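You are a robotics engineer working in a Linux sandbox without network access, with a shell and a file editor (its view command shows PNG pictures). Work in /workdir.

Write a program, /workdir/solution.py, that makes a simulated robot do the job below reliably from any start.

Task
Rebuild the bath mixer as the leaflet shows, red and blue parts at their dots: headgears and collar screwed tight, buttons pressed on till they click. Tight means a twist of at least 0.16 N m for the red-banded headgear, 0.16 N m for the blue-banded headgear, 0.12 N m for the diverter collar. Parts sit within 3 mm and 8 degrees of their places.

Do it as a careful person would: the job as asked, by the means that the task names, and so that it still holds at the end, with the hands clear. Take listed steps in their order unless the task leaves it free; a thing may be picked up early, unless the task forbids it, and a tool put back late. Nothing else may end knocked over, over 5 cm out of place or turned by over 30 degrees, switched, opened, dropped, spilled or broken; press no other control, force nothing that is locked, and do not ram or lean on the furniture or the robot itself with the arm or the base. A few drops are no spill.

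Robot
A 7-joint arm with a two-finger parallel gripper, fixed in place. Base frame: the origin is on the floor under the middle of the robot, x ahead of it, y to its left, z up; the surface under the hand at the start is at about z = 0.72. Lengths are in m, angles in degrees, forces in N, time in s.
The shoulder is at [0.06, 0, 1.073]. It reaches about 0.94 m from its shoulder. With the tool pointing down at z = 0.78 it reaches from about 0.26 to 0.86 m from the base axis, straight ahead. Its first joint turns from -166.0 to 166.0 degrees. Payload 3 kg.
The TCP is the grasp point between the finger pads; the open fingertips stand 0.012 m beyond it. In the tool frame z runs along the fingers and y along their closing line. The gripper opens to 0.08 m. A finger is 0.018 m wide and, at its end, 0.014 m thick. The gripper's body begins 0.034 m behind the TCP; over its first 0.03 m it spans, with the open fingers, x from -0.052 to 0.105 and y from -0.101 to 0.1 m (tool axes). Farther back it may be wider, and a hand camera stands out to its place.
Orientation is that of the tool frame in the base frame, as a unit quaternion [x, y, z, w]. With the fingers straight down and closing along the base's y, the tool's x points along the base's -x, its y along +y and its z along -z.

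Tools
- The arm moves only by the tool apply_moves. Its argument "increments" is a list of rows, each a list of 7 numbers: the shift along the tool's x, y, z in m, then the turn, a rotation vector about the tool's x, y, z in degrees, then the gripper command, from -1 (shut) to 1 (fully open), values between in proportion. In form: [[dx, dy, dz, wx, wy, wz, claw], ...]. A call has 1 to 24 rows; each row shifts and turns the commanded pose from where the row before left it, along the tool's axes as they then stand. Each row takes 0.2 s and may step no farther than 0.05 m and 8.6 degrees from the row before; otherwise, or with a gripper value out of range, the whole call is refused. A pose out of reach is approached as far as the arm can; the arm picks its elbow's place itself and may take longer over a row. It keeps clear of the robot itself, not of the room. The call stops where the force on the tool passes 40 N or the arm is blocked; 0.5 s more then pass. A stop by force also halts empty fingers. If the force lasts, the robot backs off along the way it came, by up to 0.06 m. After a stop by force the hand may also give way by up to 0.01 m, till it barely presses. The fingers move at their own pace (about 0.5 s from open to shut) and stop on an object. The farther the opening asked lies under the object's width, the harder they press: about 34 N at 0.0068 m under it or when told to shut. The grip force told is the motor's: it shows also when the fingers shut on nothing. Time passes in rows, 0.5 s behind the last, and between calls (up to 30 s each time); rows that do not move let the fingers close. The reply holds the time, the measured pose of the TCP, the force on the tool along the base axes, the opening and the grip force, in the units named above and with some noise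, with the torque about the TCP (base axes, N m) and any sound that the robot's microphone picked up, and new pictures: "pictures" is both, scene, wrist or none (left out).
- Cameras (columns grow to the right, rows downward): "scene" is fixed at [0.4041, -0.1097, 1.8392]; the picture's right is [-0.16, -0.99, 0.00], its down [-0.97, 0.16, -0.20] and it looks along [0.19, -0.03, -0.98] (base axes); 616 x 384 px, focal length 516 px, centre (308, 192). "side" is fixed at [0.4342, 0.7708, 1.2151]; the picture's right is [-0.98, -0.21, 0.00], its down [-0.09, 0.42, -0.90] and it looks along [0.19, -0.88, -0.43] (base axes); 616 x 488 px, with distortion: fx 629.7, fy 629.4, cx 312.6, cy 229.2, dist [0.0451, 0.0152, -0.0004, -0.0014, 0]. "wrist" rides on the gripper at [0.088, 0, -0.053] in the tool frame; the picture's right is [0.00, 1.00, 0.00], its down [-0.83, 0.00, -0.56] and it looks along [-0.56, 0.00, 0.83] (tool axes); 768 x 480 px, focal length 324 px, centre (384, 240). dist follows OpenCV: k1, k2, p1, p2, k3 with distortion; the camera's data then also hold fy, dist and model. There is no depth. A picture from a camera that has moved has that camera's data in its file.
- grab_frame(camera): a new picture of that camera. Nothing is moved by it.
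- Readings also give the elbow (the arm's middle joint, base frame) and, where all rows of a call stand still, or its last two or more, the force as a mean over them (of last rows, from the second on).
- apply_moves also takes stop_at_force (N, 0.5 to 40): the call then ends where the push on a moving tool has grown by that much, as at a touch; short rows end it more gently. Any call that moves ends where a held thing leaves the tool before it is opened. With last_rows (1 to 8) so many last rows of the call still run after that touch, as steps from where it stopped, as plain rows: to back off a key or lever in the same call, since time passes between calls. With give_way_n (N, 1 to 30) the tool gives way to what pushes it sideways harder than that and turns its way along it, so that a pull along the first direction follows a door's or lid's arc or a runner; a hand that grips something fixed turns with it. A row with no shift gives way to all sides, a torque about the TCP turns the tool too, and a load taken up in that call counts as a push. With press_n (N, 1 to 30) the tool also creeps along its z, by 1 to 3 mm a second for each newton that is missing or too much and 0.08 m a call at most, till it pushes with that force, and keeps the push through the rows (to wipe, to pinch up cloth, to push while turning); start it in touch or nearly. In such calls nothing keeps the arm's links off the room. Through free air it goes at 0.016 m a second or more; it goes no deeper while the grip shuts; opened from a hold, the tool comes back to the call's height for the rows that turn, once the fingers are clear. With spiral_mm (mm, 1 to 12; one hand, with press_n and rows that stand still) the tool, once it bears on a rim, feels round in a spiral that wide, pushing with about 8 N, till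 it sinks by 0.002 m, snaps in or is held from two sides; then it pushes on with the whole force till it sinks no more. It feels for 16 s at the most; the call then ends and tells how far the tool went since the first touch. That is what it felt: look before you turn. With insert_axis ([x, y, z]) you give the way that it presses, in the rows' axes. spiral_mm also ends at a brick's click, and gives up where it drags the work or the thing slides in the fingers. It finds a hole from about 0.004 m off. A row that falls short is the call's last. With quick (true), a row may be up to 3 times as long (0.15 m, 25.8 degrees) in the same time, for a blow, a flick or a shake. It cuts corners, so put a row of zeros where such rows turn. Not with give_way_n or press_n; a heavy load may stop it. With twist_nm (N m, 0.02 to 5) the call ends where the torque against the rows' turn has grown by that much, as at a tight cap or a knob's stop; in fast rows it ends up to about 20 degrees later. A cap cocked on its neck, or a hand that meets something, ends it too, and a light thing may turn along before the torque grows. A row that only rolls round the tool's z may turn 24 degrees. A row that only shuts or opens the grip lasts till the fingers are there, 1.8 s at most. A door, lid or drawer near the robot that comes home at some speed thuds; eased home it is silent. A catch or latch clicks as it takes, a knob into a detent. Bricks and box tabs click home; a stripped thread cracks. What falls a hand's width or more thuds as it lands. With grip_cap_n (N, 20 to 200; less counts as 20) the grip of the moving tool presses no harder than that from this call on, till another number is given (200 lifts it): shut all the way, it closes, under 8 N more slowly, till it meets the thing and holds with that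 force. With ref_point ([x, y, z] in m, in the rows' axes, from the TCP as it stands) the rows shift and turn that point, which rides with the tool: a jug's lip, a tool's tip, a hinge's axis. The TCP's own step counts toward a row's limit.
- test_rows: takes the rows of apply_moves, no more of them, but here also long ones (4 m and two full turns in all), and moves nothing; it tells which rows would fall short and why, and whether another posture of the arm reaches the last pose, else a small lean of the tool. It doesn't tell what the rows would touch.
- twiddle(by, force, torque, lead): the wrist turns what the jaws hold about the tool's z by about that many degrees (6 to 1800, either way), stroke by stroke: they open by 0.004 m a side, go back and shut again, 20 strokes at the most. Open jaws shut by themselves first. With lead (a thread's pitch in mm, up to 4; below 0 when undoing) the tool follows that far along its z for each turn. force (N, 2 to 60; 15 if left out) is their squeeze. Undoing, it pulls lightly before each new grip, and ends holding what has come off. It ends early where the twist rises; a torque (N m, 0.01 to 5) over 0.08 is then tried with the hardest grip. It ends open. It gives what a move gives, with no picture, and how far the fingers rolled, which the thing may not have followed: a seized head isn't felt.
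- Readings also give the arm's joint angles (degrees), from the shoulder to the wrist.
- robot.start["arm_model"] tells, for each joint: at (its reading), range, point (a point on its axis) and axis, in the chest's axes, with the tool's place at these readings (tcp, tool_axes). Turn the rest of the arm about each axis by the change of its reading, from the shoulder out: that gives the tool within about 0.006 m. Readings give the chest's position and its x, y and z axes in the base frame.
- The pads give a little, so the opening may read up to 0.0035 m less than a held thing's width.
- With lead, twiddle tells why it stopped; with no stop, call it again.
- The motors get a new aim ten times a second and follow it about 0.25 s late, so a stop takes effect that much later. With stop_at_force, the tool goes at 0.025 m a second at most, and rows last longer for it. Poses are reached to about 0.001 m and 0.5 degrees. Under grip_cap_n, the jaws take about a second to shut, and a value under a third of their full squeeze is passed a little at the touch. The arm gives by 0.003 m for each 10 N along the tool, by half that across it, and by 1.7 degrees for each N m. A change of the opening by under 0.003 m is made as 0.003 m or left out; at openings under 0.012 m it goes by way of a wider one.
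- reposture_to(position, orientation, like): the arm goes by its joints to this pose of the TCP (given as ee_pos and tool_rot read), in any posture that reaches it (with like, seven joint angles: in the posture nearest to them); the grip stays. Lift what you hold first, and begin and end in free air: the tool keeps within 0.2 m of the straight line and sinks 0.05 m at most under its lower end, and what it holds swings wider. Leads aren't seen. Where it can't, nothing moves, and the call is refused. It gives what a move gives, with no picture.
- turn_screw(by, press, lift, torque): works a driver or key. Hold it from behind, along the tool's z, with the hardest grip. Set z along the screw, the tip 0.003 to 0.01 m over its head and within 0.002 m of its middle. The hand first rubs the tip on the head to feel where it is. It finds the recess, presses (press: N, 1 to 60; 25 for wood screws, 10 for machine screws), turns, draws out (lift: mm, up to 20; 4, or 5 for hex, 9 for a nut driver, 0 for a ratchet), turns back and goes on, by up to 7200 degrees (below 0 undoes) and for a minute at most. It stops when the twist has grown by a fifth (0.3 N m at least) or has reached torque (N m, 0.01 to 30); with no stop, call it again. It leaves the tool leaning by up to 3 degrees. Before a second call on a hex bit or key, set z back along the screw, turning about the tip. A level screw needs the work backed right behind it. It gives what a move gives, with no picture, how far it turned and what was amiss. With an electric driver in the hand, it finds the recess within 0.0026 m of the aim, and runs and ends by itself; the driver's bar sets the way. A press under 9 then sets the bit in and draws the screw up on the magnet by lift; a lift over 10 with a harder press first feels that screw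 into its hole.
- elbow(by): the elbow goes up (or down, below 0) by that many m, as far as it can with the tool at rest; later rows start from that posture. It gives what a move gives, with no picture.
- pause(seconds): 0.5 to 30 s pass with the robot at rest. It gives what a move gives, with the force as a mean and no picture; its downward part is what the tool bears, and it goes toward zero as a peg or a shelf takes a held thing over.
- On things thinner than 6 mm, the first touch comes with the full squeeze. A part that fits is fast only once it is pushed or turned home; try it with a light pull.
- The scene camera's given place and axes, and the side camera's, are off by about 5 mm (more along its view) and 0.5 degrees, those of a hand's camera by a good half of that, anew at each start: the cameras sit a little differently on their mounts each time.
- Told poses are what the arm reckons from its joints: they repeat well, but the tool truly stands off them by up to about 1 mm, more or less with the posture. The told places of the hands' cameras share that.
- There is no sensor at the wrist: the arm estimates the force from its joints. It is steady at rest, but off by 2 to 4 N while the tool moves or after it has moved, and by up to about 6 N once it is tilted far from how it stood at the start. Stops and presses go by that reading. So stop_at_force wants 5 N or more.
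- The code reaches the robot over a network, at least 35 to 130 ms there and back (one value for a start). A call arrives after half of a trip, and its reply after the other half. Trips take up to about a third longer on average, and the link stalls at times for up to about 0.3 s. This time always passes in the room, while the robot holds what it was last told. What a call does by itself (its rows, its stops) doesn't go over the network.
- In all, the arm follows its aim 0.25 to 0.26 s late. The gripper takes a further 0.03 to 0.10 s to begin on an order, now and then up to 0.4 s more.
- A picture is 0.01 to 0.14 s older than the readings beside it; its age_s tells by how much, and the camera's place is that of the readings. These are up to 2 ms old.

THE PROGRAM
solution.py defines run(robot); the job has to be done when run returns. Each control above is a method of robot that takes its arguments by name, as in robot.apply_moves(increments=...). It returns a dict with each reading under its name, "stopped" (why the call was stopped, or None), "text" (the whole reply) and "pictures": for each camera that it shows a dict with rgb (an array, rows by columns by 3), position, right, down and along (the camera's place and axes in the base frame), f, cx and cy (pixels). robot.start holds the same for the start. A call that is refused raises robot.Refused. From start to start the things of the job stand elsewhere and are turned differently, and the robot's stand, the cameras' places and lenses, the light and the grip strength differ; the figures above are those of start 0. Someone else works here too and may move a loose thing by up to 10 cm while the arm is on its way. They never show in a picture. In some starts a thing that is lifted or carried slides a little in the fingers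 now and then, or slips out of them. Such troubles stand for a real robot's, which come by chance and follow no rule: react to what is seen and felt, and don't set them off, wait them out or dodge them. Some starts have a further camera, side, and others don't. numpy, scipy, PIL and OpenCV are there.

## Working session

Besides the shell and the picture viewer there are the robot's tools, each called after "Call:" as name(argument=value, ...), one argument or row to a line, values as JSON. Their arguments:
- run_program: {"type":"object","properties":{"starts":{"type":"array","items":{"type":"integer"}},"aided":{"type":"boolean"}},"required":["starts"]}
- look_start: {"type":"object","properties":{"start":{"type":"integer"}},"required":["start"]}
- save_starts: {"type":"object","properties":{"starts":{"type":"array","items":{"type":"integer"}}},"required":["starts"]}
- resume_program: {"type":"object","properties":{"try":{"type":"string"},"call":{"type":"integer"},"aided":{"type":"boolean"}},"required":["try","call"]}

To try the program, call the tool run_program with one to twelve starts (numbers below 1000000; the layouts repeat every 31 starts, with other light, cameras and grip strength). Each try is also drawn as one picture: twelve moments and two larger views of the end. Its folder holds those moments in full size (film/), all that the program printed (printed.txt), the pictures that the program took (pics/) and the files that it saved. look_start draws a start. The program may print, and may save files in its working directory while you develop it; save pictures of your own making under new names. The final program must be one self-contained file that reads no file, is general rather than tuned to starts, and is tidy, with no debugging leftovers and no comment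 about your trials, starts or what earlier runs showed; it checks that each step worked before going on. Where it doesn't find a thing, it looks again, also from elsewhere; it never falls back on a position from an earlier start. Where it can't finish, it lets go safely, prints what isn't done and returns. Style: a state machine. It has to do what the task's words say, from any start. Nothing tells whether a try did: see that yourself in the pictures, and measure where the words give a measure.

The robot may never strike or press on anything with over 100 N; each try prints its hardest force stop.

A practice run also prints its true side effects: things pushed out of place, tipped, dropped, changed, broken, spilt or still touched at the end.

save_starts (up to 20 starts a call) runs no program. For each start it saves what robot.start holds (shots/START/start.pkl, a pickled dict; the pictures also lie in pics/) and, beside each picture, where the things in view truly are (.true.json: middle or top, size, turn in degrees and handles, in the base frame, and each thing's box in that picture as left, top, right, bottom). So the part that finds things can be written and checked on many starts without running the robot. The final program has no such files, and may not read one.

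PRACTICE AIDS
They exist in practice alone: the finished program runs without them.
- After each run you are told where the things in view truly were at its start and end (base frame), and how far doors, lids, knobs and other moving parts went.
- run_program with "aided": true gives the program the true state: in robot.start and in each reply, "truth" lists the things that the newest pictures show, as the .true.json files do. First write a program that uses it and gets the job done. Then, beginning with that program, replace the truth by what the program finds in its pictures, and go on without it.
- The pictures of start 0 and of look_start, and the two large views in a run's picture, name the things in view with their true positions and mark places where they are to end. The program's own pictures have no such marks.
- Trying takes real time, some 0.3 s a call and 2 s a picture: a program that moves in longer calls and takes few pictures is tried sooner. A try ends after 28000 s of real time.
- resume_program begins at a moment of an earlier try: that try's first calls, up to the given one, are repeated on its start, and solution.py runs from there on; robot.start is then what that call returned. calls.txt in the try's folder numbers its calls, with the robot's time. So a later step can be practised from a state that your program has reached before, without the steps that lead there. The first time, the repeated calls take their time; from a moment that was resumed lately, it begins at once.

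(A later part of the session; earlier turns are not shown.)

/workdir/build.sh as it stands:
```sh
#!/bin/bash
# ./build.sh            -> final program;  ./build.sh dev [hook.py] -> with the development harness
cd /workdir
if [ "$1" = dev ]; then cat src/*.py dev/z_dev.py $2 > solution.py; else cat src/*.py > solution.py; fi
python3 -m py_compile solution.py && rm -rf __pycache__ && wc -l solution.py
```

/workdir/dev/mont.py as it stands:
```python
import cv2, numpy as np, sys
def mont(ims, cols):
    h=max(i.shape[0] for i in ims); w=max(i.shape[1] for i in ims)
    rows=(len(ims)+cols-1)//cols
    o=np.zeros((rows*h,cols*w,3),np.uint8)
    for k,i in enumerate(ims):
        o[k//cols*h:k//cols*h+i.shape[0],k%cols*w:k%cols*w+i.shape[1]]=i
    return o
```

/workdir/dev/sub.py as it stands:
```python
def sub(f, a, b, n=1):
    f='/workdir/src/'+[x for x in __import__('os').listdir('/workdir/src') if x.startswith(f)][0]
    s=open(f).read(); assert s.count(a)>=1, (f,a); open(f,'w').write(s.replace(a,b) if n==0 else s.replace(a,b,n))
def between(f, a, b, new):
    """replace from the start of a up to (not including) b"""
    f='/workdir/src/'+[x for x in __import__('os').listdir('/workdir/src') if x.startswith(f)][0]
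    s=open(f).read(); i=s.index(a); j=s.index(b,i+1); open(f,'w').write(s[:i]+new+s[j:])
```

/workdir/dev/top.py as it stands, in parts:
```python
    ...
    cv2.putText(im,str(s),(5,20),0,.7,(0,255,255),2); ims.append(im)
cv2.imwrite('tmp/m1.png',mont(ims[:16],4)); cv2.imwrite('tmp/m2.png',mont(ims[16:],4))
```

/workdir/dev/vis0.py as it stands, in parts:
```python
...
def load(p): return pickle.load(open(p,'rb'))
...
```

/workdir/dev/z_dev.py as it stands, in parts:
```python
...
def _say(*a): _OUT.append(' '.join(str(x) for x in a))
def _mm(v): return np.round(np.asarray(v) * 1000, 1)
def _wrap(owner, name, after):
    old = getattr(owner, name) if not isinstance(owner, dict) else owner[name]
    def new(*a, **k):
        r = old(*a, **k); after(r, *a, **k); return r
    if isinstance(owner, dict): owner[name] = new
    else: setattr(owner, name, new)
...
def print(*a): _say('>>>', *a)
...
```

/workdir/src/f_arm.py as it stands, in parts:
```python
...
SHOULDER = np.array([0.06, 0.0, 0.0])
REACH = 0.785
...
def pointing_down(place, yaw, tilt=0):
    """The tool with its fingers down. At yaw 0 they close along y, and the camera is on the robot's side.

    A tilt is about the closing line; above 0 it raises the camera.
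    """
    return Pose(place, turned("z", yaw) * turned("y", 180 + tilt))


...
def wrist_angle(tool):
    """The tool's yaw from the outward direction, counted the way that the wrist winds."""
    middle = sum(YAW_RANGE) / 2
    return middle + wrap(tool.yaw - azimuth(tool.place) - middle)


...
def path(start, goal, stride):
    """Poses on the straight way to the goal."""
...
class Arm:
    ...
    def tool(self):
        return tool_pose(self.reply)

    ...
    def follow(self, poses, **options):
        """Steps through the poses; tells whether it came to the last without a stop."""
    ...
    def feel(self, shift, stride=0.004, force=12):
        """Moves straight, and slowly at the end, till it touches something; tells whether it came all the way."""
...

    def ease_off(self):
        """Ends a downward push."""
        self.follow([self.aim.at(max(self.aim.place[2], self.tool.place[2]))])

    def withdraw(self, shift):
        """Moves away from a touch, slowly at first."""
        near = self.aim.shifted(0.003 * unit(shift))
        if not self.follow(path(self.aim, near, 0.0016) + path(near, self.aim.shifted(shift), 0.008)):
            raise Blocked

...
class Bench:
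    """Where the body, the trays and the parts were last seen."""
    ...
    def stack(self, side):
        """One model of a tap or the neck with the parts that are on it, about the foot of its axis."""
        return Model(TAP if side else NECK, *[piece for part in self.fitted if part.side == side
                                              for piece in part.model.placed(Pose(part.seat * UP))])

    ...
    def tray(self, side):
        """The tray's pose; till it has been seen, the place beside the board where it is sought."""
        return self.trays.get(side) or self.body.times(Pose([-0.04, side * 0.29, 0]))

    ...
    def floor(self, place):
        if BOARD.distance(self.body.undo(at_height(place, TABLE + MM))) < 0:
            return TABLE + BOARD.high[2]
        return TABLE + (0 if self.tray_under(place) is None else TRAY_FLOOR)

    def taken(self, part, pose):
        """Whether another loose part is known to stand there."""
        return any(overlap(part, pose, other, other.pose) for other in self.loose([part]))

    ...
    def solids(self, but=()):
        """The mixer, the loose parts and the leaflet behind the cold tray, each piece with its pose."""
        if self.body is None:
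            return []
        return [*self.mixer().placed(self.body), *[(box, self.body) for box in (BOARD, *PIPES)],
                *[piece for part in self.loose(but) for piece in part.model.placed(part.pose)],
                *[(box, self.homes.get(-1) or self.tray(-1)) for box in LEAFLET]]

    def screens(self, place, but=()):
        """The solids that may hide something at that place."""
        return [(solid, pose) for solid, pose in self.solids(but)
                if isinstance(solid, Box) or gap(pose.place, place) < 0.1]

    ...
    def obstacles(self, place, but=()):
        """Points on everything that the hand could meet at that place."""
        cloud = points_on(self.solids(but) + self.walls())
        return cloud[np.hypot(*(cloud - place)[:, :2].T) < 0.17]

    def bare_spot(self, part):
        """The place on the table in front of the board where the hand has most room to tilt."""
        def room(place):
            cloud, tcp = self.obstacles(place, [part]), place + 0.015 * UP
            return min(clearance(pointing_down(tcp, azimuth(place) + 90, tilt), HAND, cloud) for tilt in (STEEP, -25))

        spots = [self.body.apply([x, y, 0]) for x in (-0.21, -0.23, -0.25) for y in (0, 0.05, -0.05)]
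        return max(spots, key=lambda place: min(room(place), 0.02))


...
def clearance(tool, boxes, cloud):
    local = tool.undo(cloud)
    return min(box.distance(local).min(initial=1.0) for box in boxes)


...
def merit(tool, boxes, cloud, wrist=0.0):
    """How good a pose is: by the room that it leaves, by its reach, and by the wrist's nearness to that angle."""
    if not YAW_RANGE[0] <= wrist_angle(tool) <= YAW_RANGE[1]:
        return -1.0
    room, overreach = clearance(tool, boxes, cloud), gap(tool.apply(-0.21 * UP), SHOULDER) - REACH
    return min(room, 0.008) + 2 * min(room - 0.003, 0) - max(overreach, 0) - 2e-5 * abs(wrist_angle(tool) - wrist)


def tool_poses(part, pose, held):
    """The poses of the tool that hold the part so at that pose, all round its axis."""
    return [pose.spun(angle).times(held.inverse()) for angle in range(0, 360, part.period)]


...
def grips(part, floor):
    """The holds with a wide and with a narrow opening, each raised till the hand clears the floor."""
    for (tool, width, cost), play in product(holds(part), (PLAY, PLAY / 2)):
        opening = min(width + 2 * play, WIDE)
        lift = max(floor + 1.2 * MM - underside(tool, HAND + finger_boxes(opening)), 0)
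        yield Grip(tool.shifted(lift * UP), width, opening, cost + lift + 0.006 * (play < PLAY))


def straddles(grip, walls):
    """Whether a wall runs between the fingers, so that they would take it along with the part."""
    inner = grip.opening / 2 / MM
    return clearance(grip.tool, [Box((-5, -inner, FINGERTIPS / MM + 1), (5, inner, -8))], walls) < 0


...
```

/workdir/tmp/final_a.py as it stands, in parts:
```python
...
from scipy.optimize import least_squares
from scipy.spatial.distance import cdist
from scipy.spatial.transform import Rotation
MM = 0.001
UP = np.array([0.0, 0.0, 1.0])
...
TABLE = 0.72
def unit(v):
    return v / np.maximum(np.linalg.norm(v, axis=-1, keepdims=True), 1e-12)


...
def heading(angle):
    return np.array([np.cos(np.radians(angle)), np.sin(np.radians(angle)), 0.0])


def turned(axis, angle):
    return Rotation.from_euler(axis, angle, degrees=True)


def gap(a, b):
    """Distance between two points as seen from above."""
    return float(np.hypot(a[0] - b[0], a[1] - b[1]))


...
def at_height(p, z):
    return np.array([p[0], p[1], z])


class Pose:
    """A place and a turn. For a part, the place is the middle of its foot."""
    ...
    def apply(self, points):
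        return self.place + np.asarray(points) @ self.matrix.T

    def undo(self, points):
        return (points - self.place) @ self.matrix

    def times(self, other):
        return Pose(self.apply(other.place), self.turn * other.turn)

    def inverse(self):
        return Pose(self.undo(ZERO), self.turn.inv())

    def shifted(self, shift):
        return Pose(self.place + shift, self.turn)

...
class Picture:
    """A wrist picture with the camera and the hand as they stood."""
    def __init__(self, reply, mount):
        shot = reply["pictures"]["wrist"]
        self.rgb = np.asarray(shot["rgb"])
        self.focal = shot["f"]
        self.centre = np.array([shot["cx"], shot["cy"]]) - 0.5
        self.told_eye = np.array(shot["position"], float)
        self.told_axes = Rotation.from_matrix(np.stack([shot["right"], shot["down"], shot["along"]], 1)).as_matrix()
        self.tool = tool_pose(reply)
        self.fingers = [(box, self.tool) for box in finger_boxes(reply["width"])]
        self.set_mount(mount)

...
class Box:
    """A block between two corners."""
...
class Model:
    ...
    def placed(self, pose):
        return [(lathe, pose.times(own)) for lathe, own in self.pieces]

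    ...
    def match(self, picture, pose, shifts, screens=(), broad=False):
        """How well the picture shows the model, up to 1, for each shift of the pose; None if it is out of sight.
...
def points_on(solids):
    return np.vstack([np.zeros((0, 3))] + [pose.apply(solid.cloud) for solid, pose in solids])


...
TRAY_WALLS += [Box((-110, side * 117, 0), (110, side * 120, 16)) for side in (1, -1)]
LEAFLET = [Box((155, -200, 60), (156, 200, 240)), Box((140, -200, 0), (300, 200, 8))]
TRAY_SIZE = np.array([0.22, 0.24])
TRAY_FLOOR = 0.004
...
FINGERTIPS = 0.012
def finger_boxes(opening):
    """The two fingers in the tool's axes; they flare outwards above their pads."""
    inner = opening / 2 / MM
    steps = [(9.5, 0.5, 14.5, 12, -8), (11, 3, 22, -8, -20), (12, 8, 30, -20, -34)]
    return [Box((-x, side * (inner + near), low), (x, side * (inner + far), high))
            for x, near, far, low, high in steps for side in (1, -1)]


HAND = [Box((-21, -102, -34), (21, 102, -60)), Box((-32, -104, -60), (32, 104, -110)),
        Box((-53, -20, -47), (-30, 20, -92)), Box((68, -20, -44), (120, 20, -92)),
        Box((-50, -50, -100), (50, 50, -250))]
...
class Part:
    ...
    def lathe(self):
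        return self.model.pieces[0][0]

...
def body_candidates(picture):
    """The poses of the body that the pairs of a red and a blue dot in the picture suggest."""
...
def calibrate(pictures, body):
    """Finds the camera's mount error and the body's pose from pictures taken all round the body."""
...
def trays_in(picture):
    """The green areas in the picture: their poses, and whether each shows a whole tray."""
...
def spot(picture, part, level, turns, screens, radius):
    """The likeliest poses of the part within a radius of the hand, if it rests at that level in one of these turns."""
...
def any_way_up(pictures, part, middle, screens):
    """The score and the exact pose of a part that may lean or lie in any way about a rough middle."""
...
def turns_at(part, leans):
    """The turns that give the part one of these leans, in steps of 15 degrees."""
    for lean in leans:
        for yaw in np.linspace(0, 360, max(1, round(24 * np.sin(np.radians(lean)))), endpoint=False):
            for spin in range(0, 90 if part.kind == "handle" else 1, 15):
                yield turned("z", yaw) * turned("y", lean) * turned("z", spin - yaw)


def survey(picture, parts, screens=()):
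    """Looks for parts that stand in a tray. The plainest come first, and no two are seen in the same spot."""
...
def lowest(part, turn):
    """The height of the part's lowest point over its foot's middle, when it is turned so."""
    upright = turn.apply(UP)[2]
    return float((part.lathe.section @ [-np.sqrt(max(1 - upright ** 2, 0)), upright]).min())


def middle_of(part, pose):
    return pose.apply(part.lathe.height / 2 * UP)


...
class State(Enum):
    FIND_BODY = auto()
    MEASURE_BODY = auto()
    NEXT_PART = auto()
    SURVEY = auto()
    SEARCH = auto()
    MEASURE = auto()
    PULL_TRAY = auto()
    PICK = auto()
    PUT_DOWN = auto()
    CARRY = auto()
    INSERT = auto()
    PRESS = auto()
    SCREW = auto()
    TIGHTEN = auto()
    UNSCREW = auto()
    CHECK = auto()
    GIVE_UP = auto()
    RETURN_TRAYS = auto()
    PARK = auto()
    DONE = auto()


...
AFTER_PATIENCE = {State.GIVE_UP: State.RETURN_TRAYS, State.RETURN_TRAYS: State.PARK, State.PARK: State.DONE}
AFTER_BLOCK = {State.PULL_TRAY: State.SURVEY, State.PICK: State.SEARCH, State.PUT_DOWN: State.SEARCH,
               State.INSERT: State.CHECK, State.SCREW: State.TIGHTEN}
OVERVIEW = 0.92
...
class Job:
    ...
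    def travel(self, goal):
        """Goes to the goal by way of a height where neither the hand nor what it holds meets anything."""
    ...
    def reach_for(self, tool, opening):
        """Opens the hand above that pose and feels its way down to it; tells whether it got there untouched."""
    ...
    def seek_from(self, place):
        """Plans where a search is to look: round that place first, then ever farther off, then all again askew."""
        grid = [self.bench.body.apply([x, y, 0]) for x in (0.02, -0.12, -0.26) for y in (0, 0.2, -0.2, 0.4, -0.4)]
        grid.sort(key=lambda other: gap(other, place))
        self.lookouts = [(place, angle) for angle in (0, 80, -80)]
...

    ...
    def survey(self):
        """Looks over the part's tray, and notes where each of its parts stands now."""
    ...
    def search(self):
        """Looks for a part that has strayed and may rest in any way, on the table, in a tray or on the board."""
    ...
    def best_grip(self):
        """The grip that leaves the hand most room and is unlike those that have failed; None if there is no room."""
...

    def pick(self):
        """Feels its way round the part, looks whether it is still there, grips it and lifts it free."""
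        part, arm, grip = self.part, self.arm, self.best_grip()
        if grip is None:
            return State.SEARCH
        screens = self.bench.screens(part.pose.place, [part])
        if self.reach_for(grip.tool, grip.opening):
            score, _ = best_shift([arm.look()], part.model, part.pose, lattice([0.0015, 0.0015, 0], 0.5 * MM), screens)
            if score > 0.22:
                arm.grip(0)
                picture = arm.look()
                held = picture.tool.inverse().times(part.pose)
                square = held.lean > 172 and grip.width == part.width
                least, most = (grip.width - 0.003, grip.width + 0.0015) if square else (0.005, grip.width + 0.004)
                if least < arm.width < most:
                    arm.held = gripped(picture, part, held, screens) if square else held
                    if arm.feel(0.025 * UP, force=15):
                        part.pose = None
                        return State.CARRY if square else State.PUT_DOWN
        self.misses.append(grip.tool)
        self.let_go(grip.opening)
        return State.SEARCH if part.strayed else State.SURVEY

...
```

```bash
cd /workdir && ./py - <<'EOF'
from lib import *
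import json
d='runs/036_start120/pics/'
fs=sorted(glob.glob(d+'*_wrist.png'))
print(json.load(open(fs[30][:-4]+'.json')))
for f in fs[22:]:
    j=json.load(open(f[:-4]+'.json'))
    print(os.path.basename(f)[:3], np.round(j['position'],3), end=' | ')
ims=[]
for n in ('119','121','127','143','145','147','158','161','163','165','175','178'):
    im=cv2.imread(d+n+'_wrist.png'); im=cv2.resize(im,(512,320)); cv2.putText(im,n,(4,310),0,.7,(0,255,255),2); ims.append(im)
cv2.imwrite('tmp/m2.png',mont(ims,3))
EOF
```

```text
{'position': [0.7127, 0.2134, 0.9433], 'right': [-0.3107, 0.9505, 0.0003], 'down': [0.7846, 0.2562, 0.5646], 'along': [0.5366, 0.1756, -0.8254], 'f': 324.5, 'cx': 384.0, 'cy': 240.0, 'age_s': 0.045}
082 [0.674 0.208 0.973] | 084 [0.65  0.173 0.973] | 102 [0.611 0.156 0.974] | 106 [0.813 0.157 0.874] | 108 [0.712 0.214 0.874] | 110 [0.76  0.32  0.874] | 119 [0.779 0.155 0.792] | 121 [0.779 0.155 0.792] | 127 [0.713 0.213 0.943] | 143 [0.768 0.307 0.874] | 145 [0.718 0.202 0.874] | 147 [0.819 0.142 0.874] | 158 [0.806 0.155 0.944] | 161 [0.818 0.142 0.874] | 163 [0.718 0.201 0.873] | 165 [0.767 0.306 0.874] | 175 [0.754 0.317 0.944] | 178 [0.768 0.306 0.873] | 180 [0.718 0.2   0.873] | 182 [0.818 0.141 0.874] | 191 [0.702 0.155 0.943] | 195 [0.818 0.142 0.874] | 197 [0.718 0.201 0.873] | 199 [0.768 0.306 0.873] | 208 [0.719 0.236 0.944] | 212 [0.768 0.307 0.874] | 214 [0.718 0.201 0.873] | 216 [0.818 0.142 0.874] | 225 [0.548 0.254 0.944] | 228 [0.613 0.389 0.875] | 231 [0.584 0.277 0.874] | 233 [0.694 0.238 0.875] | 235 [0.649 0.232 0.874] | 237 [0.608 0.248 0.874] | 240 [0.583 0.357 0.873] | 244 [0.622 0.4   0.874] | 246 [0.594 0.287 0.874] | 249 [0.703 0.248 0.873] | 251 [0.659 0.242 0.873] | 253 [0.617 0.258 0.874] | 255 [0.592 0.366 0.873] | 259 [0.635 0.36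  0.974] | 262 [0.698 0.243 0.874] | 264 [0.589 0.282 0.874] | 266 [0.617 0.395 0.874] | 269 [0.588 0.362 0.874] | 271 [0.613 0.254 0.874] | 273 [0.654 0.237 0.874] | 277 [0.724 0.249 0.873] | 279 [0.614 0.289 0.874] | 281 [0.645 0.401 0.874] | 284 [0.615 0.369 0.873] | 286 [0.639 0.26  0.874] | 288 [0.68  0.243 0.874] | 291 [0.617 0.054 0.943] | 293 [0.461 0.151 0.943] | 296 [0.404 0.35  0.944] | 299 [0.514 0.493 0.874] | 301 [0.398 0.478 0.874] | 303 [0.372 0.592 0.875] | 305 [0.36  0.549 0.874] | 307 [0.431 0.464 0.874] | 309 [0.476 0.468 0.874] | 314 [0.61  0.348 0.883] | 316 [0.495 0.364 0.884] | 318 [0.5   0.48  0.884] | 320 [0.477 0.442 0.874] | 322 [0.524 0.341 0.873] | 324 [0.568 0.334 0.873] | 328 [0.488 0.463 0.943] | 330 [0.318 0.24  0.944] | 332 [0.267 0.453 0.944] | 335 [0.504 0.498 0.883] | 337 [0.389 0.482 0.884] | 339 [0.363 0.595 0.884] | 341 [0.351 0.552 0.883] | 343 [0.424 0.468 0.884] | 346 [0.468 0.472 0.884] | 349 [0.347 0.567 0.944] | 352 [0.368 0.609 0.874] | 354 [0.394 0.497 0.874] | 356 [0.51  0.514 0.873] | 358 [0.474 0.488 0.873] | 360 [0.429 0.483 0.873] | 363 [0.357 0.567 0.874] | 379 [0.386 0.696 0.873] | 381 [0.279 0.648 0.874] | 384 [0.222 0.75  0.873] | 386 [0.224 0.705 0.873] | 388 [0.316 0.643 0.873] | 390 [0.358 0.66  0.873] | 393 [0.189 0.338 0.944] | 397 [-0.004  0.361  0.874] | 399 [0.077 0.278 0.874] | 401 [0.167 0.351 0.874] | 403 [0.15  0.311 0.874] | 405 [0.114 0.284 0.874] | 407 [0.009 0.318 0.874] | 410 [0.201 0.571 0.973] | 423 [0.222 0.59  0.974] | 425 [0.596 0.142 0.974] | 437 [0.221 0.59  0.975] | 439 [0.634 0.18  0.972] | 
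```

View /workdir/tmp/m2.png

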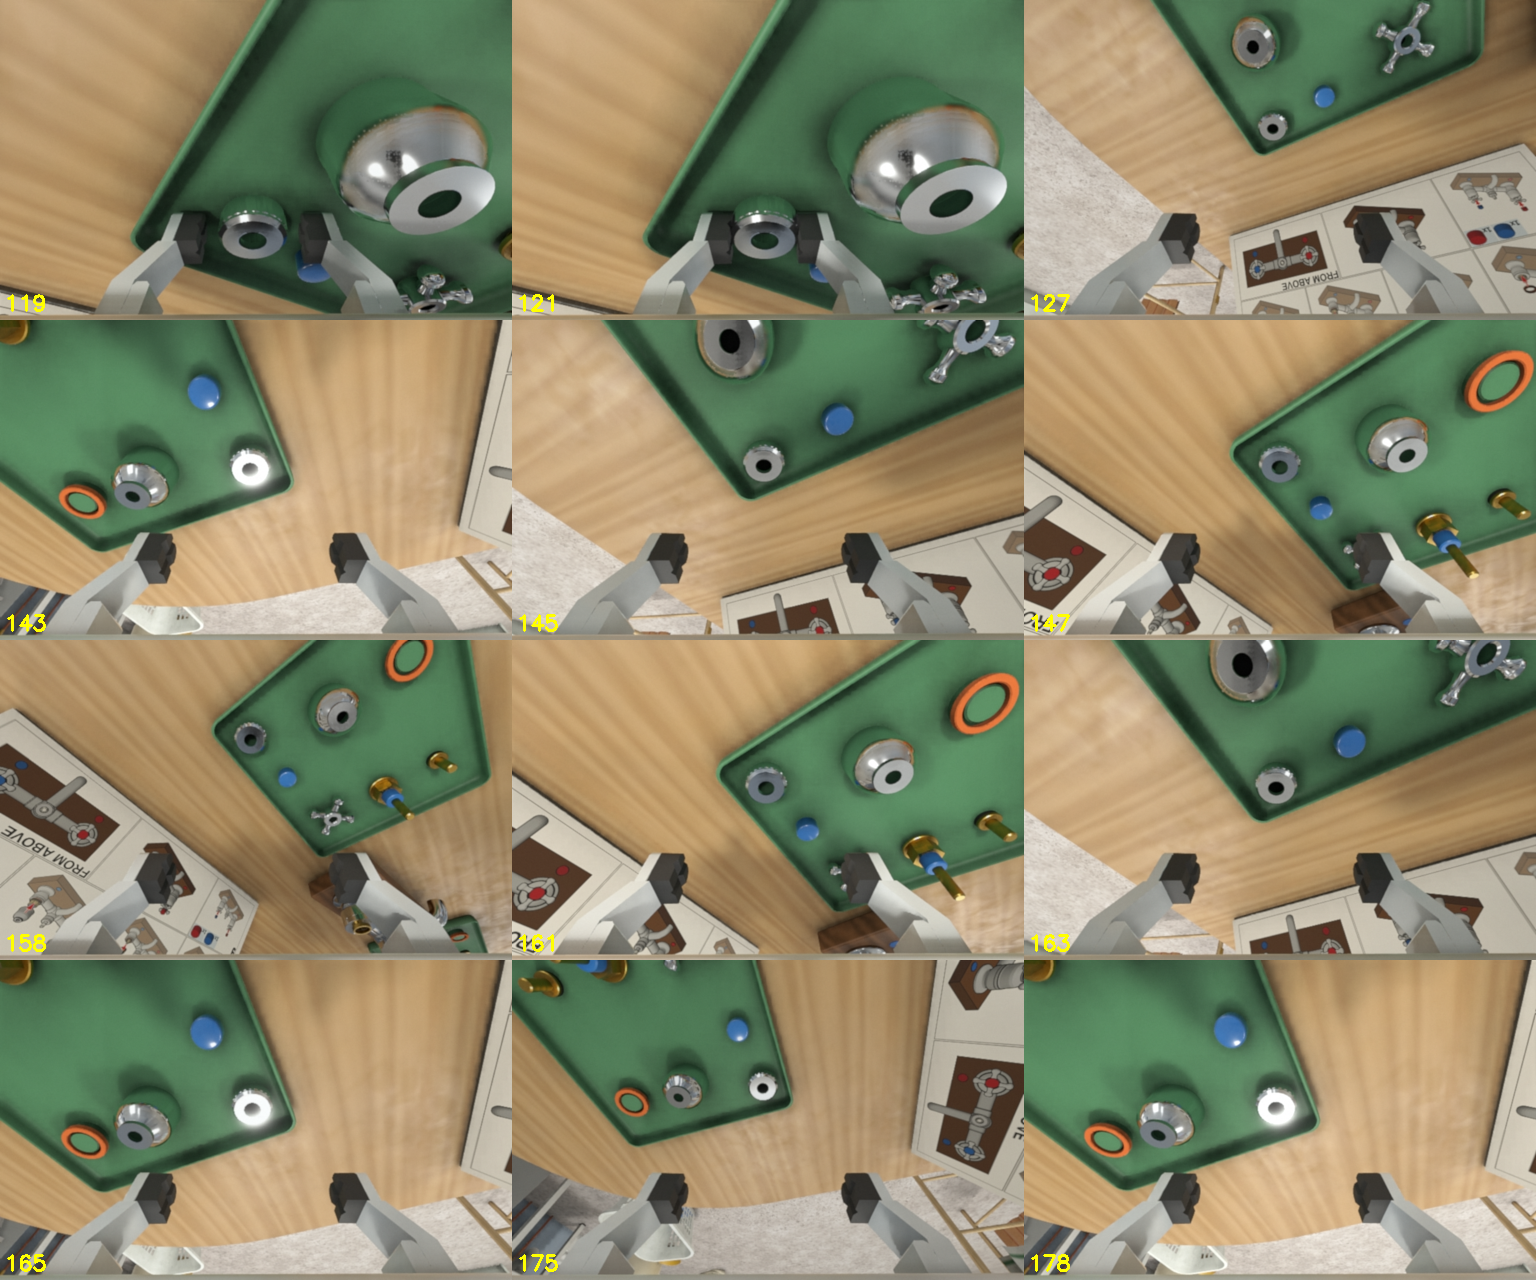

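```bash
cd /workdir && cat > dev/off.py <<'EOF'
from lib import *
import json
# a Picture from a saved wrist picture of an unaided run
_CAM=Pose([0.0877,0,-0.0524],Rotation.from_matrix(np.stack([[0,1,0],[-0.8269,0,-0.5623],[-0.5623,0,0.8269]],1)))
def saved(run,n,width=0.08,mount=np.zeros(6)):
    d=f'/workdir/runs/{run}/pics/{n:03d}_wrist'
    j=json.load(open(d+'.json')); j['rgb']=cv2.imread(d+'.png')[:,:,::-1].copy()
    cam=Pose(j['position'],Rotation.from_matrix(np.stack([j['right'],j['down'],j['along']],1)))
    t=cam.times(_CAM.inverse())
    return Picture(dict(pictures={'wrist':j},ee_pos=t.place,tool_rot=t.turn.as_quat(),width=width),mount)
EOF
./py - <<'EOF'
from off import *
R='036_start120'
ps=[saved(R,n) for n in (5,7,10,12,14,17,19,23,25)]
body=next(body_candidates(ps[0]))
mount,body=calibrate(ps,body); print(mount, body.place, body.yaw)
b=Bench(); b.body=body; b.parts[0].fitted=True
for n in (82,84,102):
    v=saved(R,n,mount=mount); print(n,[(t.place,round(t.yaw,1),w) for t,w in trays_in(v)])
v=saved(R,84,mount=mount); b.homes[-1]=[t for t,w in trays_in(v) if w][0]
v=saved(R,102,mount=mount); b.trays[-1]=[t for t,w in trays_in(v) if w][0]
loose=[p for p in b.parts if p.tray==-1]
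for p,poses in survey(v,loose,b.screens(v.tool.place,loose)).items():
    p.pose=poses[0] if poses else None; print(p.name, None if p.pose is None else b.trays[-1].undo(p.pose.place))
part=b.parts[1]; part.strayed=True; part.pose=None
v=saved(R,127,mount=mount)
for s,p in spot(v,part,TABLE+TRAY_FLOOR/2,turns_at(part,part.leans),b.solids(),0.17): print('spot',round(s,2),p.place,p.lean, gap(p.place,SHOULDER))
lead=spot(v,part,TABLE+TRAY_FLOOR/2,turns_at(part,part.leans),b.solids(),0.17)[0][1]
mid=middle_of(part,lead)
pickle.dump((mount,),open('tmp/m120.pkl','wb'))
for ns in ((143,145,147),(161,163,165),(178,180,182)):
    pics=[saved(R,n,mount=mount) for n in ns]
    sc=b.screens(mid,[part])
    s,p=any_way_up(pics,part,mid,sc); print(ns,round(s,2),b.trays[-1].undo(p.place),round(p.lean,1),gap(p.place,SHOULDER), b.taken(part,p))
    part.pose=p
    cloud,walls=b.obstacles(mid,[part]),points_on(b.walls())
    G=list(grips(part,b.floor(mid))); C=[g for g in G if not straddles(g,walls)]
    def worth(g): return merit(g.tool,HAND+finger_boxes(g.opening)+finger_boxes(g.width),cloud)-g.cost
    C.sort(key=worth,reverse=True)
    print(len(G),len(C))
    for g in C[:3]: print('  ',f'worth {worth(g)*1000:.1f} wrist {wrist_angle(g.tool):.0f} open {g.opening*1000:.0f} hand {clearance(g.tool,HAND,cloud)*1000:.1f} fingers {clearance(g.tool,finger_boxes(g.opening),cloud)*1000:.1f}')
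    part.pose=None
EOF
```

```text
[ 0.0009  0.0029 -0.0065  0.0004  0.0049  0.0026] [0.5342 0.5091 0.7196] 53.61458037953358
82 [(array([0.721 , 0.2698, 0.72  ]), 45.1, False)]
84 [(array([0.7186, 0.2672, 0.72  ]), 45.0, True)]
102 [(array([0.6934, 0.2416, 0.72  ]), 45.3, True)]
cold headgear [-0.006   0.0593  0.004 ]
cold ring [-0.0658 -0.0609  0.012 ]
diverter collar [ 0.0692 -0.0724  0.004 ]
cold shroud [ 0.0035 -0.0606  0.004 ]
cold handle [0.0611 0.0574 0.004 ]
cold jumper [-0.0668  0.0596  0.004 ]
cold button [ 0.0776 -0.024   0.004 ]
spot 0.67 [0.8135 0.2405 0.722 ] 0.0 0.790950377710258
spot 0.3 [0.8336 0.2269 0.738 ] 89.99999999999999 0.8061857401997018
spot 0.16 [0.7119 0.3324 0.738 ] 90.0 0.7317402842959361
(143, 145, 147) 0.63 [ 0.0628 -0.0867  0.0031] 0.9 0.7728400152707299 False
216 216
   worth 4.8 wrist -38 open 47 hand 18.1 fingers 5.7
   worth 4.2 wrist -48 open 47 hand 14.2 fingers 5.3
   worth 2.7 wrist 142 open 47 hand 18.1 fingers 5.7
(161, 163, 165) 0.63 [ 0.063  -0.0867  0.0033] 0.0 0.7729552580867924 False
216 216
   worth 5.0 wrist -37 open 47 hand 19.9 fingers 5.7
   worth 4.4 wrist -47 open 47 hand 14.2 fingers 5.3
   worth 2.9 wrist 143 open 47 hand 19.9 fingers 5.7
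(178, 180, 182) 0.64 [ 0.0629 -0.0869  0.0035] 1.0 0.7730121935851275 False
216 216
   worth 5.0 wrist -38 open 47 hand 19.0 fingers 5.8
   worth 4.4 wrist -48 open 47 hand 13.8 fingers 5.4
   worth 2.9 wrist 142 open 47 hand 19.0 fingers 5.8
```

```bash
cd /workdir && python3 - <<'EOF'
import glob,re,collections
rows=[]
for f in sorted(glob.glob('runs/0(29|3[0-4])_*/trace.txt') or glob.glob('runs/029_*/trace.txt')+glob.glob('runs/03[0-4]_*/trace.txt')):
    L=open(f).read().split('\n')
    for i,l in enumerate(L):
        if l.startswith('PICK'):
            j=i+1; blk=[]
            while j<len(L) and not re.match(r'[A-Z_]+ ',L[j]): blk.append(L[j]); j+=1
            m=re.search(r'room (-?[\d.]+)',' '.join(blk))
            if m: rows.append((float(m.group(1)), any('gripped' in b for b in blk), f.split('/')[1], l, blk[0].strip()))
rows.sort()
print(len(rows))
for r in rows[:28]: print(r)
print([r for r in rows[28:] if not r[1]][:20])
EOF
```

```text
407
(-0.8, True, '034_start32', 'PICK hot button t 1173.0', 'grip wrist -18 tilt 0 open 36 cost 6.0 room -0.8')
(0.4, True, '029_start12', 'PICK diverter collar t 177.7', 'grip wrist 97 tilt 0 open 47 cost 15.0 room 0.4')
(1.4, True, '034_start52', 'PICK cold handle t 1226.9', 'grip wrist -20 tilt 0 open 47 cost 0.0 room 1.4')
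(2.1, True, '029_start0', 'PICK cold headgear t 1101.1', 'grip wrist 5 tilt 0 open 33 cost 15.0 room 2.1')
(2.7, True, '029_start7', 'PICK hot ring t 429.5', 'grip wrist 3 tilt 29 open 50 cost 2.5 room 2.7')
(2.8, True, '034_start33', 'PICK cold button t 1211.8', 'grip wrist 31 tilt 0 open 36 cost 0.0 room 2.8')
(3.8, True, '029_start18', 'PICK diverter piston t 77.4', 'grip wrist -95 tilt 0 open 27 cost 15.0 room 3.8')
(4.1, True, '029_start18', 'PICK hot headgear t 845.3', 'grip wrist -100 tilt 0 open 33 cost 15.0 room 4.1')
(4.7, True, '029_start7', 'PICK hot button t 1250.3', 'grip wrist -11 tilt 0 open 36 cost 0.0 room 4.7')
(4.9, True, '029_start16', 'PICK diverter collar t 113.9', 'grip wrist 37 tilt 0 open 47 cost 0.0 room 4.9')
(4.9, True, '033_start15', 'PICK diverter collar t 114.9', 'grip wrist -2 tilt 0 open 47 cost 0.0 room 4.9')
(6.0, True, '029_start4', 'PICK cold ring t 680.4', 'grip wrist 124 tilt 1 open 50 cost 2.1 room 6.0')
(6.1, True, '029_start16', 'PICK diverter collar t 158.7', 'grip wrist -3 tilt 0 open 47 cost 0.0 room 6.1')
(6.2, True, '034_start51', 'PICK diverter collar t 115.2', 'grip wrist 31 tilt 0 open 47 cost 0.0 room 6.2')
(6.3, True, '029_start0', 'PICK hot jumper t 326.1', 'grip wrist -82 tilt 0 open 35 cost 27.8 room 6.3')
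(6.3, True, '033_start5', 'PICK diverter collar t 121.5', 'grip wrist -2 tilt 0 open 47 cost 0.0 room 6.3')
(6.4, True, '029_start16', 'PICK cold ring t 574.4', 'grip wrist 13 tilt 23 open 50 cost 0.0 room 6.4')
(6.4, True, '029_start17', 'PICK hot button t 1346.3', 'grip wrist -14 tilt 0 open 36 cost 0.0 room 6.4')
(6.4, True, '034_start34', 'PICK diverter collar t 118.4', 'grip wrist 31 tilt 0 open 47 cost 0.0 room 6.4')
(6.6, True, '033_start29', 'PICK diverter collar t 120.4', 'grip wrist 1 tilt 0 open 47 cost 0.0 room 6.6')
(6.6, True, '034_start45', 'PICK cold handle t 1144.8', 'grip wrist 18 tilt 0 open 47 cost 0.0 room 6.6')
(6.7, True, '029_start1', 'PICK hot button t 1531.6', 'grip wrist 72 tilt 0 open 36 cost 0.0 room 6.7')
(6.7, True, '029_start4', 'PICK diverter collar t 156.7', 'grip wrist -6 tilt 0 open 47 cost 0.0 room 6.7')
(7.0, True, '029_start1', 'PICK diverter collar t 150.0', 'grip wrist -10 tilt 0 open 47 cost 0.0 room 7.0')
(7.0, True, '029_start17', 'PICK diverter collar t 155.5', 'grip wrist -5 tilt 0 open 47 cost 0.0 room 7.0')
(7.1, True, '029_start7', 'PICK diverter collar t 143.9', 'grip wrist 10 tilt 0 open 47 cost 0.0 room 7.1')
(7.1, True, '034_start55', 'PICK diverter collar t 112.9', 'grip wrist 1 tilt 0 open 47 cost 0.0 room 7.1')
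(7.1, True, '034_start57', 'PICK diverter collar t 186.1', 'grip wrist -5 tilt 0 open 47 cost 0.0 room 7.1')
[(8.0, False, '029_start0', 'PICK cold button t 1912.2', 'grip wrist 11 tilt 0 open 34 cost 22.2 room 8.0'), (10.4, False, '029_start1', 'PICK hot button t 1675.0', 'grip wrist 54 tilt 0 open 36 cost 22.5 room 10.4'), (16.5, False, '034_start57', 'PICK hot handle t 1055.3', 'grip wrist -22 tilt 0 open 47 cost 0.0 room 16.5'), (18.4, False, '029_start1', 'PICK hot button t 1823.9', 'grip wrist 9 tilt 0 open 38 cost 23.0 room 18.4'), (18.8, False, '029_start1', 'PICK hot button t 1636.9', 'grip wrist 9 tilt 0 open 38 cost 23.1 room 18.8'), (26.1, False, '029_start1', 'PICK hot shroud t 1049.3', 'grip wrist 89 tilt 55 open 59 cost 0.0 room 26.1'), (29.0, False, '029_start1', 'PICK hot button t 1782.8', 'grip wrist -35 tilt 0 open 36 cost 15.0 room 29.0'), (31.7, False, '029_start1', 'PICK hot button t 1592.3', 'grip wrist -31 tilt 0 open 36 cost 15.0 room 31.7')]
```

```bash
cd /workdir && rm -rf tmp/src_final_a && cp -r src tmp/src_final_a && ./py - <<'EOF'
from sub import *
sub('d', "LEAFLET = [Box", "TRAY_POST = Box((-79, -74, 0), (-53, -48, 12))\nLEAFLET = [Box")
sub('f', '''    def ease_off(self):''', '''    def wipe(self, shift, force=7):
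        """Comes down on what is just under the fingertips, and moves across while it keeps up that push."""
        self.follow([self.aim] * 5 + path(self.aim, self.aim.shifted(shift), 0.0025), press_n=force)
        self.aim = self.tool

    def ease_off(self):''')
sub('f', '''    def bare_spot(self, part):''', '''    def way_out(self, part):
        """The shift over its floor that takes the part farthest from everything else."""
        middle, own = middle_of(part, part.pose), points_on(part.model.placed(part.pose))
        floor = self.floor(middle)
        cloud = np.vstack([self.obstacles(middle, [part]), points_on((TRAY_POST, tray) for tray in self.trays.values())])
        others = cKDTree(cloud[cloud[:, 2] > floor + 0.002, :2])

        def room(shift):
            return others.query((own + shift)[:, :2])[0].min() if self.floor(middle + shift) == floor else -1.0

        shifts = [length * heading(angle) for length in (0.02, 0.03, 0.04) for angle in range(0, 360, 15)]
        return max(shifts, key=lambda shift: sum(room(share * shift) for share in (0.25, 0.5, 0.75, 1)))

    def bare_spot(self, part):''')
sub('a', "from scipy.spatial.distance", "from scipy.spatial import cKDTree\nfrom scipy.spatial.distance")
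sub('g', "    PICK = auto()\n", "    SLIDE = auto()\n    PICK = auto()\n")
sub('g', '''AFTER_BLOCK = {State.PULL_TRAY: State.SURVEY, State.PICK: State.SEARCH, State.PUT_DOWN: State.SEARCH,
               State.INSERT: State.CHECK, State.SCREW: State.TIGHTEN}''', '''AFTER_BLOCK = {State.PULL_TRAY: State.SURVEY, State.SLIDE: State.SURVEY, State.PICK: State.SEARCH,
               State.PUT_DOWN: State.SEARCH, State.INSERT: State.CHECK, State.SCREW: State.TIGHTEN}''')
sub('g', '''    def pick(self):
        """Feels its way round the part, looks whether it is still there, grips it and lifts it free."""
        part, arm, grip = self.part, self.arm, self.best_grip()
''', '''    def hemmed_in(self, grip):
        """Whether the part rests on a floor where even that grip lacks room. After a miss, it asks for more."""
        part, bench = self.part, self.bench
        middle = middle_of(part, part.pose)
        if part.pose.place[2] + lowest(part, part.pose.turn) > bench.floor(middle) + 0.005:
            return False
        least = 2 * MM if self.misses else -MM
        return grip is None or clearance(grip.tool, finger_boxes(grip.opening), bench.obstacles(middle, [part])) < least

    def slide(self):
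        """Draws a part that is hemmed in out into the open, with the fingertips pressing on its top."""
        part, arm, bench = self.part, self.arm, self.bench
        points, shift, opening = part.model.cloud(part.pose), bench.way_out(part), 0.006
        top = points[points[:, 2] > points[:, 2].max() - MM].mean(0) + FINGERTIPS * UP
        cloud, boxes = bench.obstacles(top, [part]), HAND + finger_boxes(opening)

        def worth(tool):
            return min(merit(each, boxes, cloud) for each in (tool, tool.shifted(shift))) - 0.3 * gap(tool.place, top)

        tool = max((pointing_down(top + lead * unit(shift), yaw)
                    for lead in (0, 0.004, 0.008) for yaw in range(0, 360, 15)), key=worth)
        part.pose, part.strayed = part.pose.shifted(shift), True
        self.seek_from(part.pose.place)
        if self.reach_for(tool.shifted(0.003 * UP), opening):
            arm.wipe(shift)
        arm.withdraw(0.03 * UP)
        return State.SURVEY

    def pick(self):
        """Feels its way round the part, looks whether it is still there, grips it and lifts it free."""
        part, arm, grip = self.part, self.arm, self.best_grip()
        if self.hemmed_in(grip) and self.visits[State.SLIDE] < len(self.misses) + 2:
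            return State.SLIDE
''')
EOF
cat > dev/h_corner.py <<'EOF'
def _HOOK(j):
    rng = np.random.default_rng(int(j.arm.reply['pictures']['wrist']['rgb'].sum()) % 100000)
    doomed = {p for p in j.bench.parts if p.kind in ('collar', 'ring', 'button', 'handle', 'shroud') and (p.kind == 'collar' or rng.random() < 0.6)}
    doomed |= {p for p in j.bench.parts if p.kind in ('piston', 'jumper', 'headgear') and rng.random() < 0.25}
    carry = j.carry
    def troubled():
        part, arm, bench = j.part, j.arm, j.bench
        if part not in doomed: return carry()
        doomed.discard(part); tray = bench.trays[part.tray]
        r = 0.0225 if part.kind == 'handle' else part.lathe.radius
        tall = part.kind in ('piston', 'jumper', 'headgear')
        spots = []
        for sx, sy in product((1, -1), (1, -1)):
            g = rng.uniform(0.0015, 0.007, 2) + (0.012 if tall else 0)
            p = tray.apply([sx * (0.107 - r - g[0]), sy * (0.117 - r - g[1]), 0])
            free = min([gap(p, o.pose.place) - r - (0.03 if o.kind == 'handle' else o.lathe.radius) for o in bench.loose([part])] + [1])
            if gap(p, SHOULDER) < REACH + 0.005 and free > 0.004: spots.append((p, sx, sy))
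        rng.shuffle(spots)
        for p, sx, sy in spots:
            cloud = bench.obstacles(p, [part]); boxes = HAND + finger_boxes(arm.width + 0.006)
            for z in np.arange(0.008, 0.05, 0.003):
                seat = Pose(at_height(p, TABLE + z + (0.012 if tall else 0)), tray.turn * turned('z', 45 if part.kind == 'handle' else 0))
                if tall: seat = Pose(seat.place, turned('z', tray.yaw + rng.choice([0, 90]) ) * turned('y', 22 * rng.choice([1, -1])))
                tool = max(tool_poses(part, seat, arm.held), key=lambda t: merit(t, boxes, cloud))
                if merit(tool, boxes, cloud) > 0.001: break
            else: continue
            j.travel(tool.shifted(0.03 * UP)); arm.feel(-0.03 * UP)
            arm.held = None; arm.grip(arm.width + 0.005); arm.withdraw(0.04 * UP)
            _say('INJECT', part.name, sx, sy, 'z', _mm(z))
            raise Dropped
        return carry()
    j.carry = troubled
EOF
cat >> dev/z_dev.py <<'EOF'
_wrap(Arm, 'wipe', lambda r, arm, shift: _say('    wipe', _mm(shift), 'F', arm.reply['wrist_force'], 'z', _mm(arm.tool.place[2] - TABLE - FINGERTIPS), arm.reply['stopped']))
EOF
./build.sh dev dev/h_corner.py; awk 'length>120' src/*.py
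./py - <<'EOF'
from off import *
b=Bench(); b.body=Pose([0.5342,0.5091,0.72],turned('z',53.6)); b.trays[-1]=Pose([0.68,0.228,0.72],turned('z',45)); T=b.trays[-1]
for p in b.parts:
    at={'cold headgear':(-.006,.0593,.004),'cold ring':(-.0658,-.0609,.012),'cold shroud':(.0035,-.0606,.004),'cold handle':(.0611,.0574,.004),'cold jumper':(-.0668,.0596,.004),'cold button':(.0776,-.024,.004),'diverter collar':(.083,-.087,.004)}.get(p.name)
    if at: p.pose=T.times(Pose(at))
t=time.time(); s=b.way_out(b.parts[1]); print(T.turn.inv().apply(s), time.time()-t)
EOF
```

```text
1846 solution.py
        cloud = np.vstack([self.obstacles(middle, [part]), points_on((TRAY_POST, tray) for tray in self.trays.values())])
[-0.026  0.015  0.   ] 0.029317855834960938
```

```bash
cd /workdir && ./py - <<'EOF'
from sub import *
sub('f', '''        floor = self.floor(middle)
        cloud = np.vstack([self.obstacles(middle, [part]), points_on((TRAY_POST, tray) for tray in self.trays.values())])
''', '''        floor, posts = self.floor(middle), [(TRAY_POST, tray) for tray in self.trays.values()]
        cloud = np.vstack([self.obstacles(middle, [part]), points_on(posts)])
''')
EOF
./build.sh dev dev/h_corner.py
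```

```text
1846 solution.py
```

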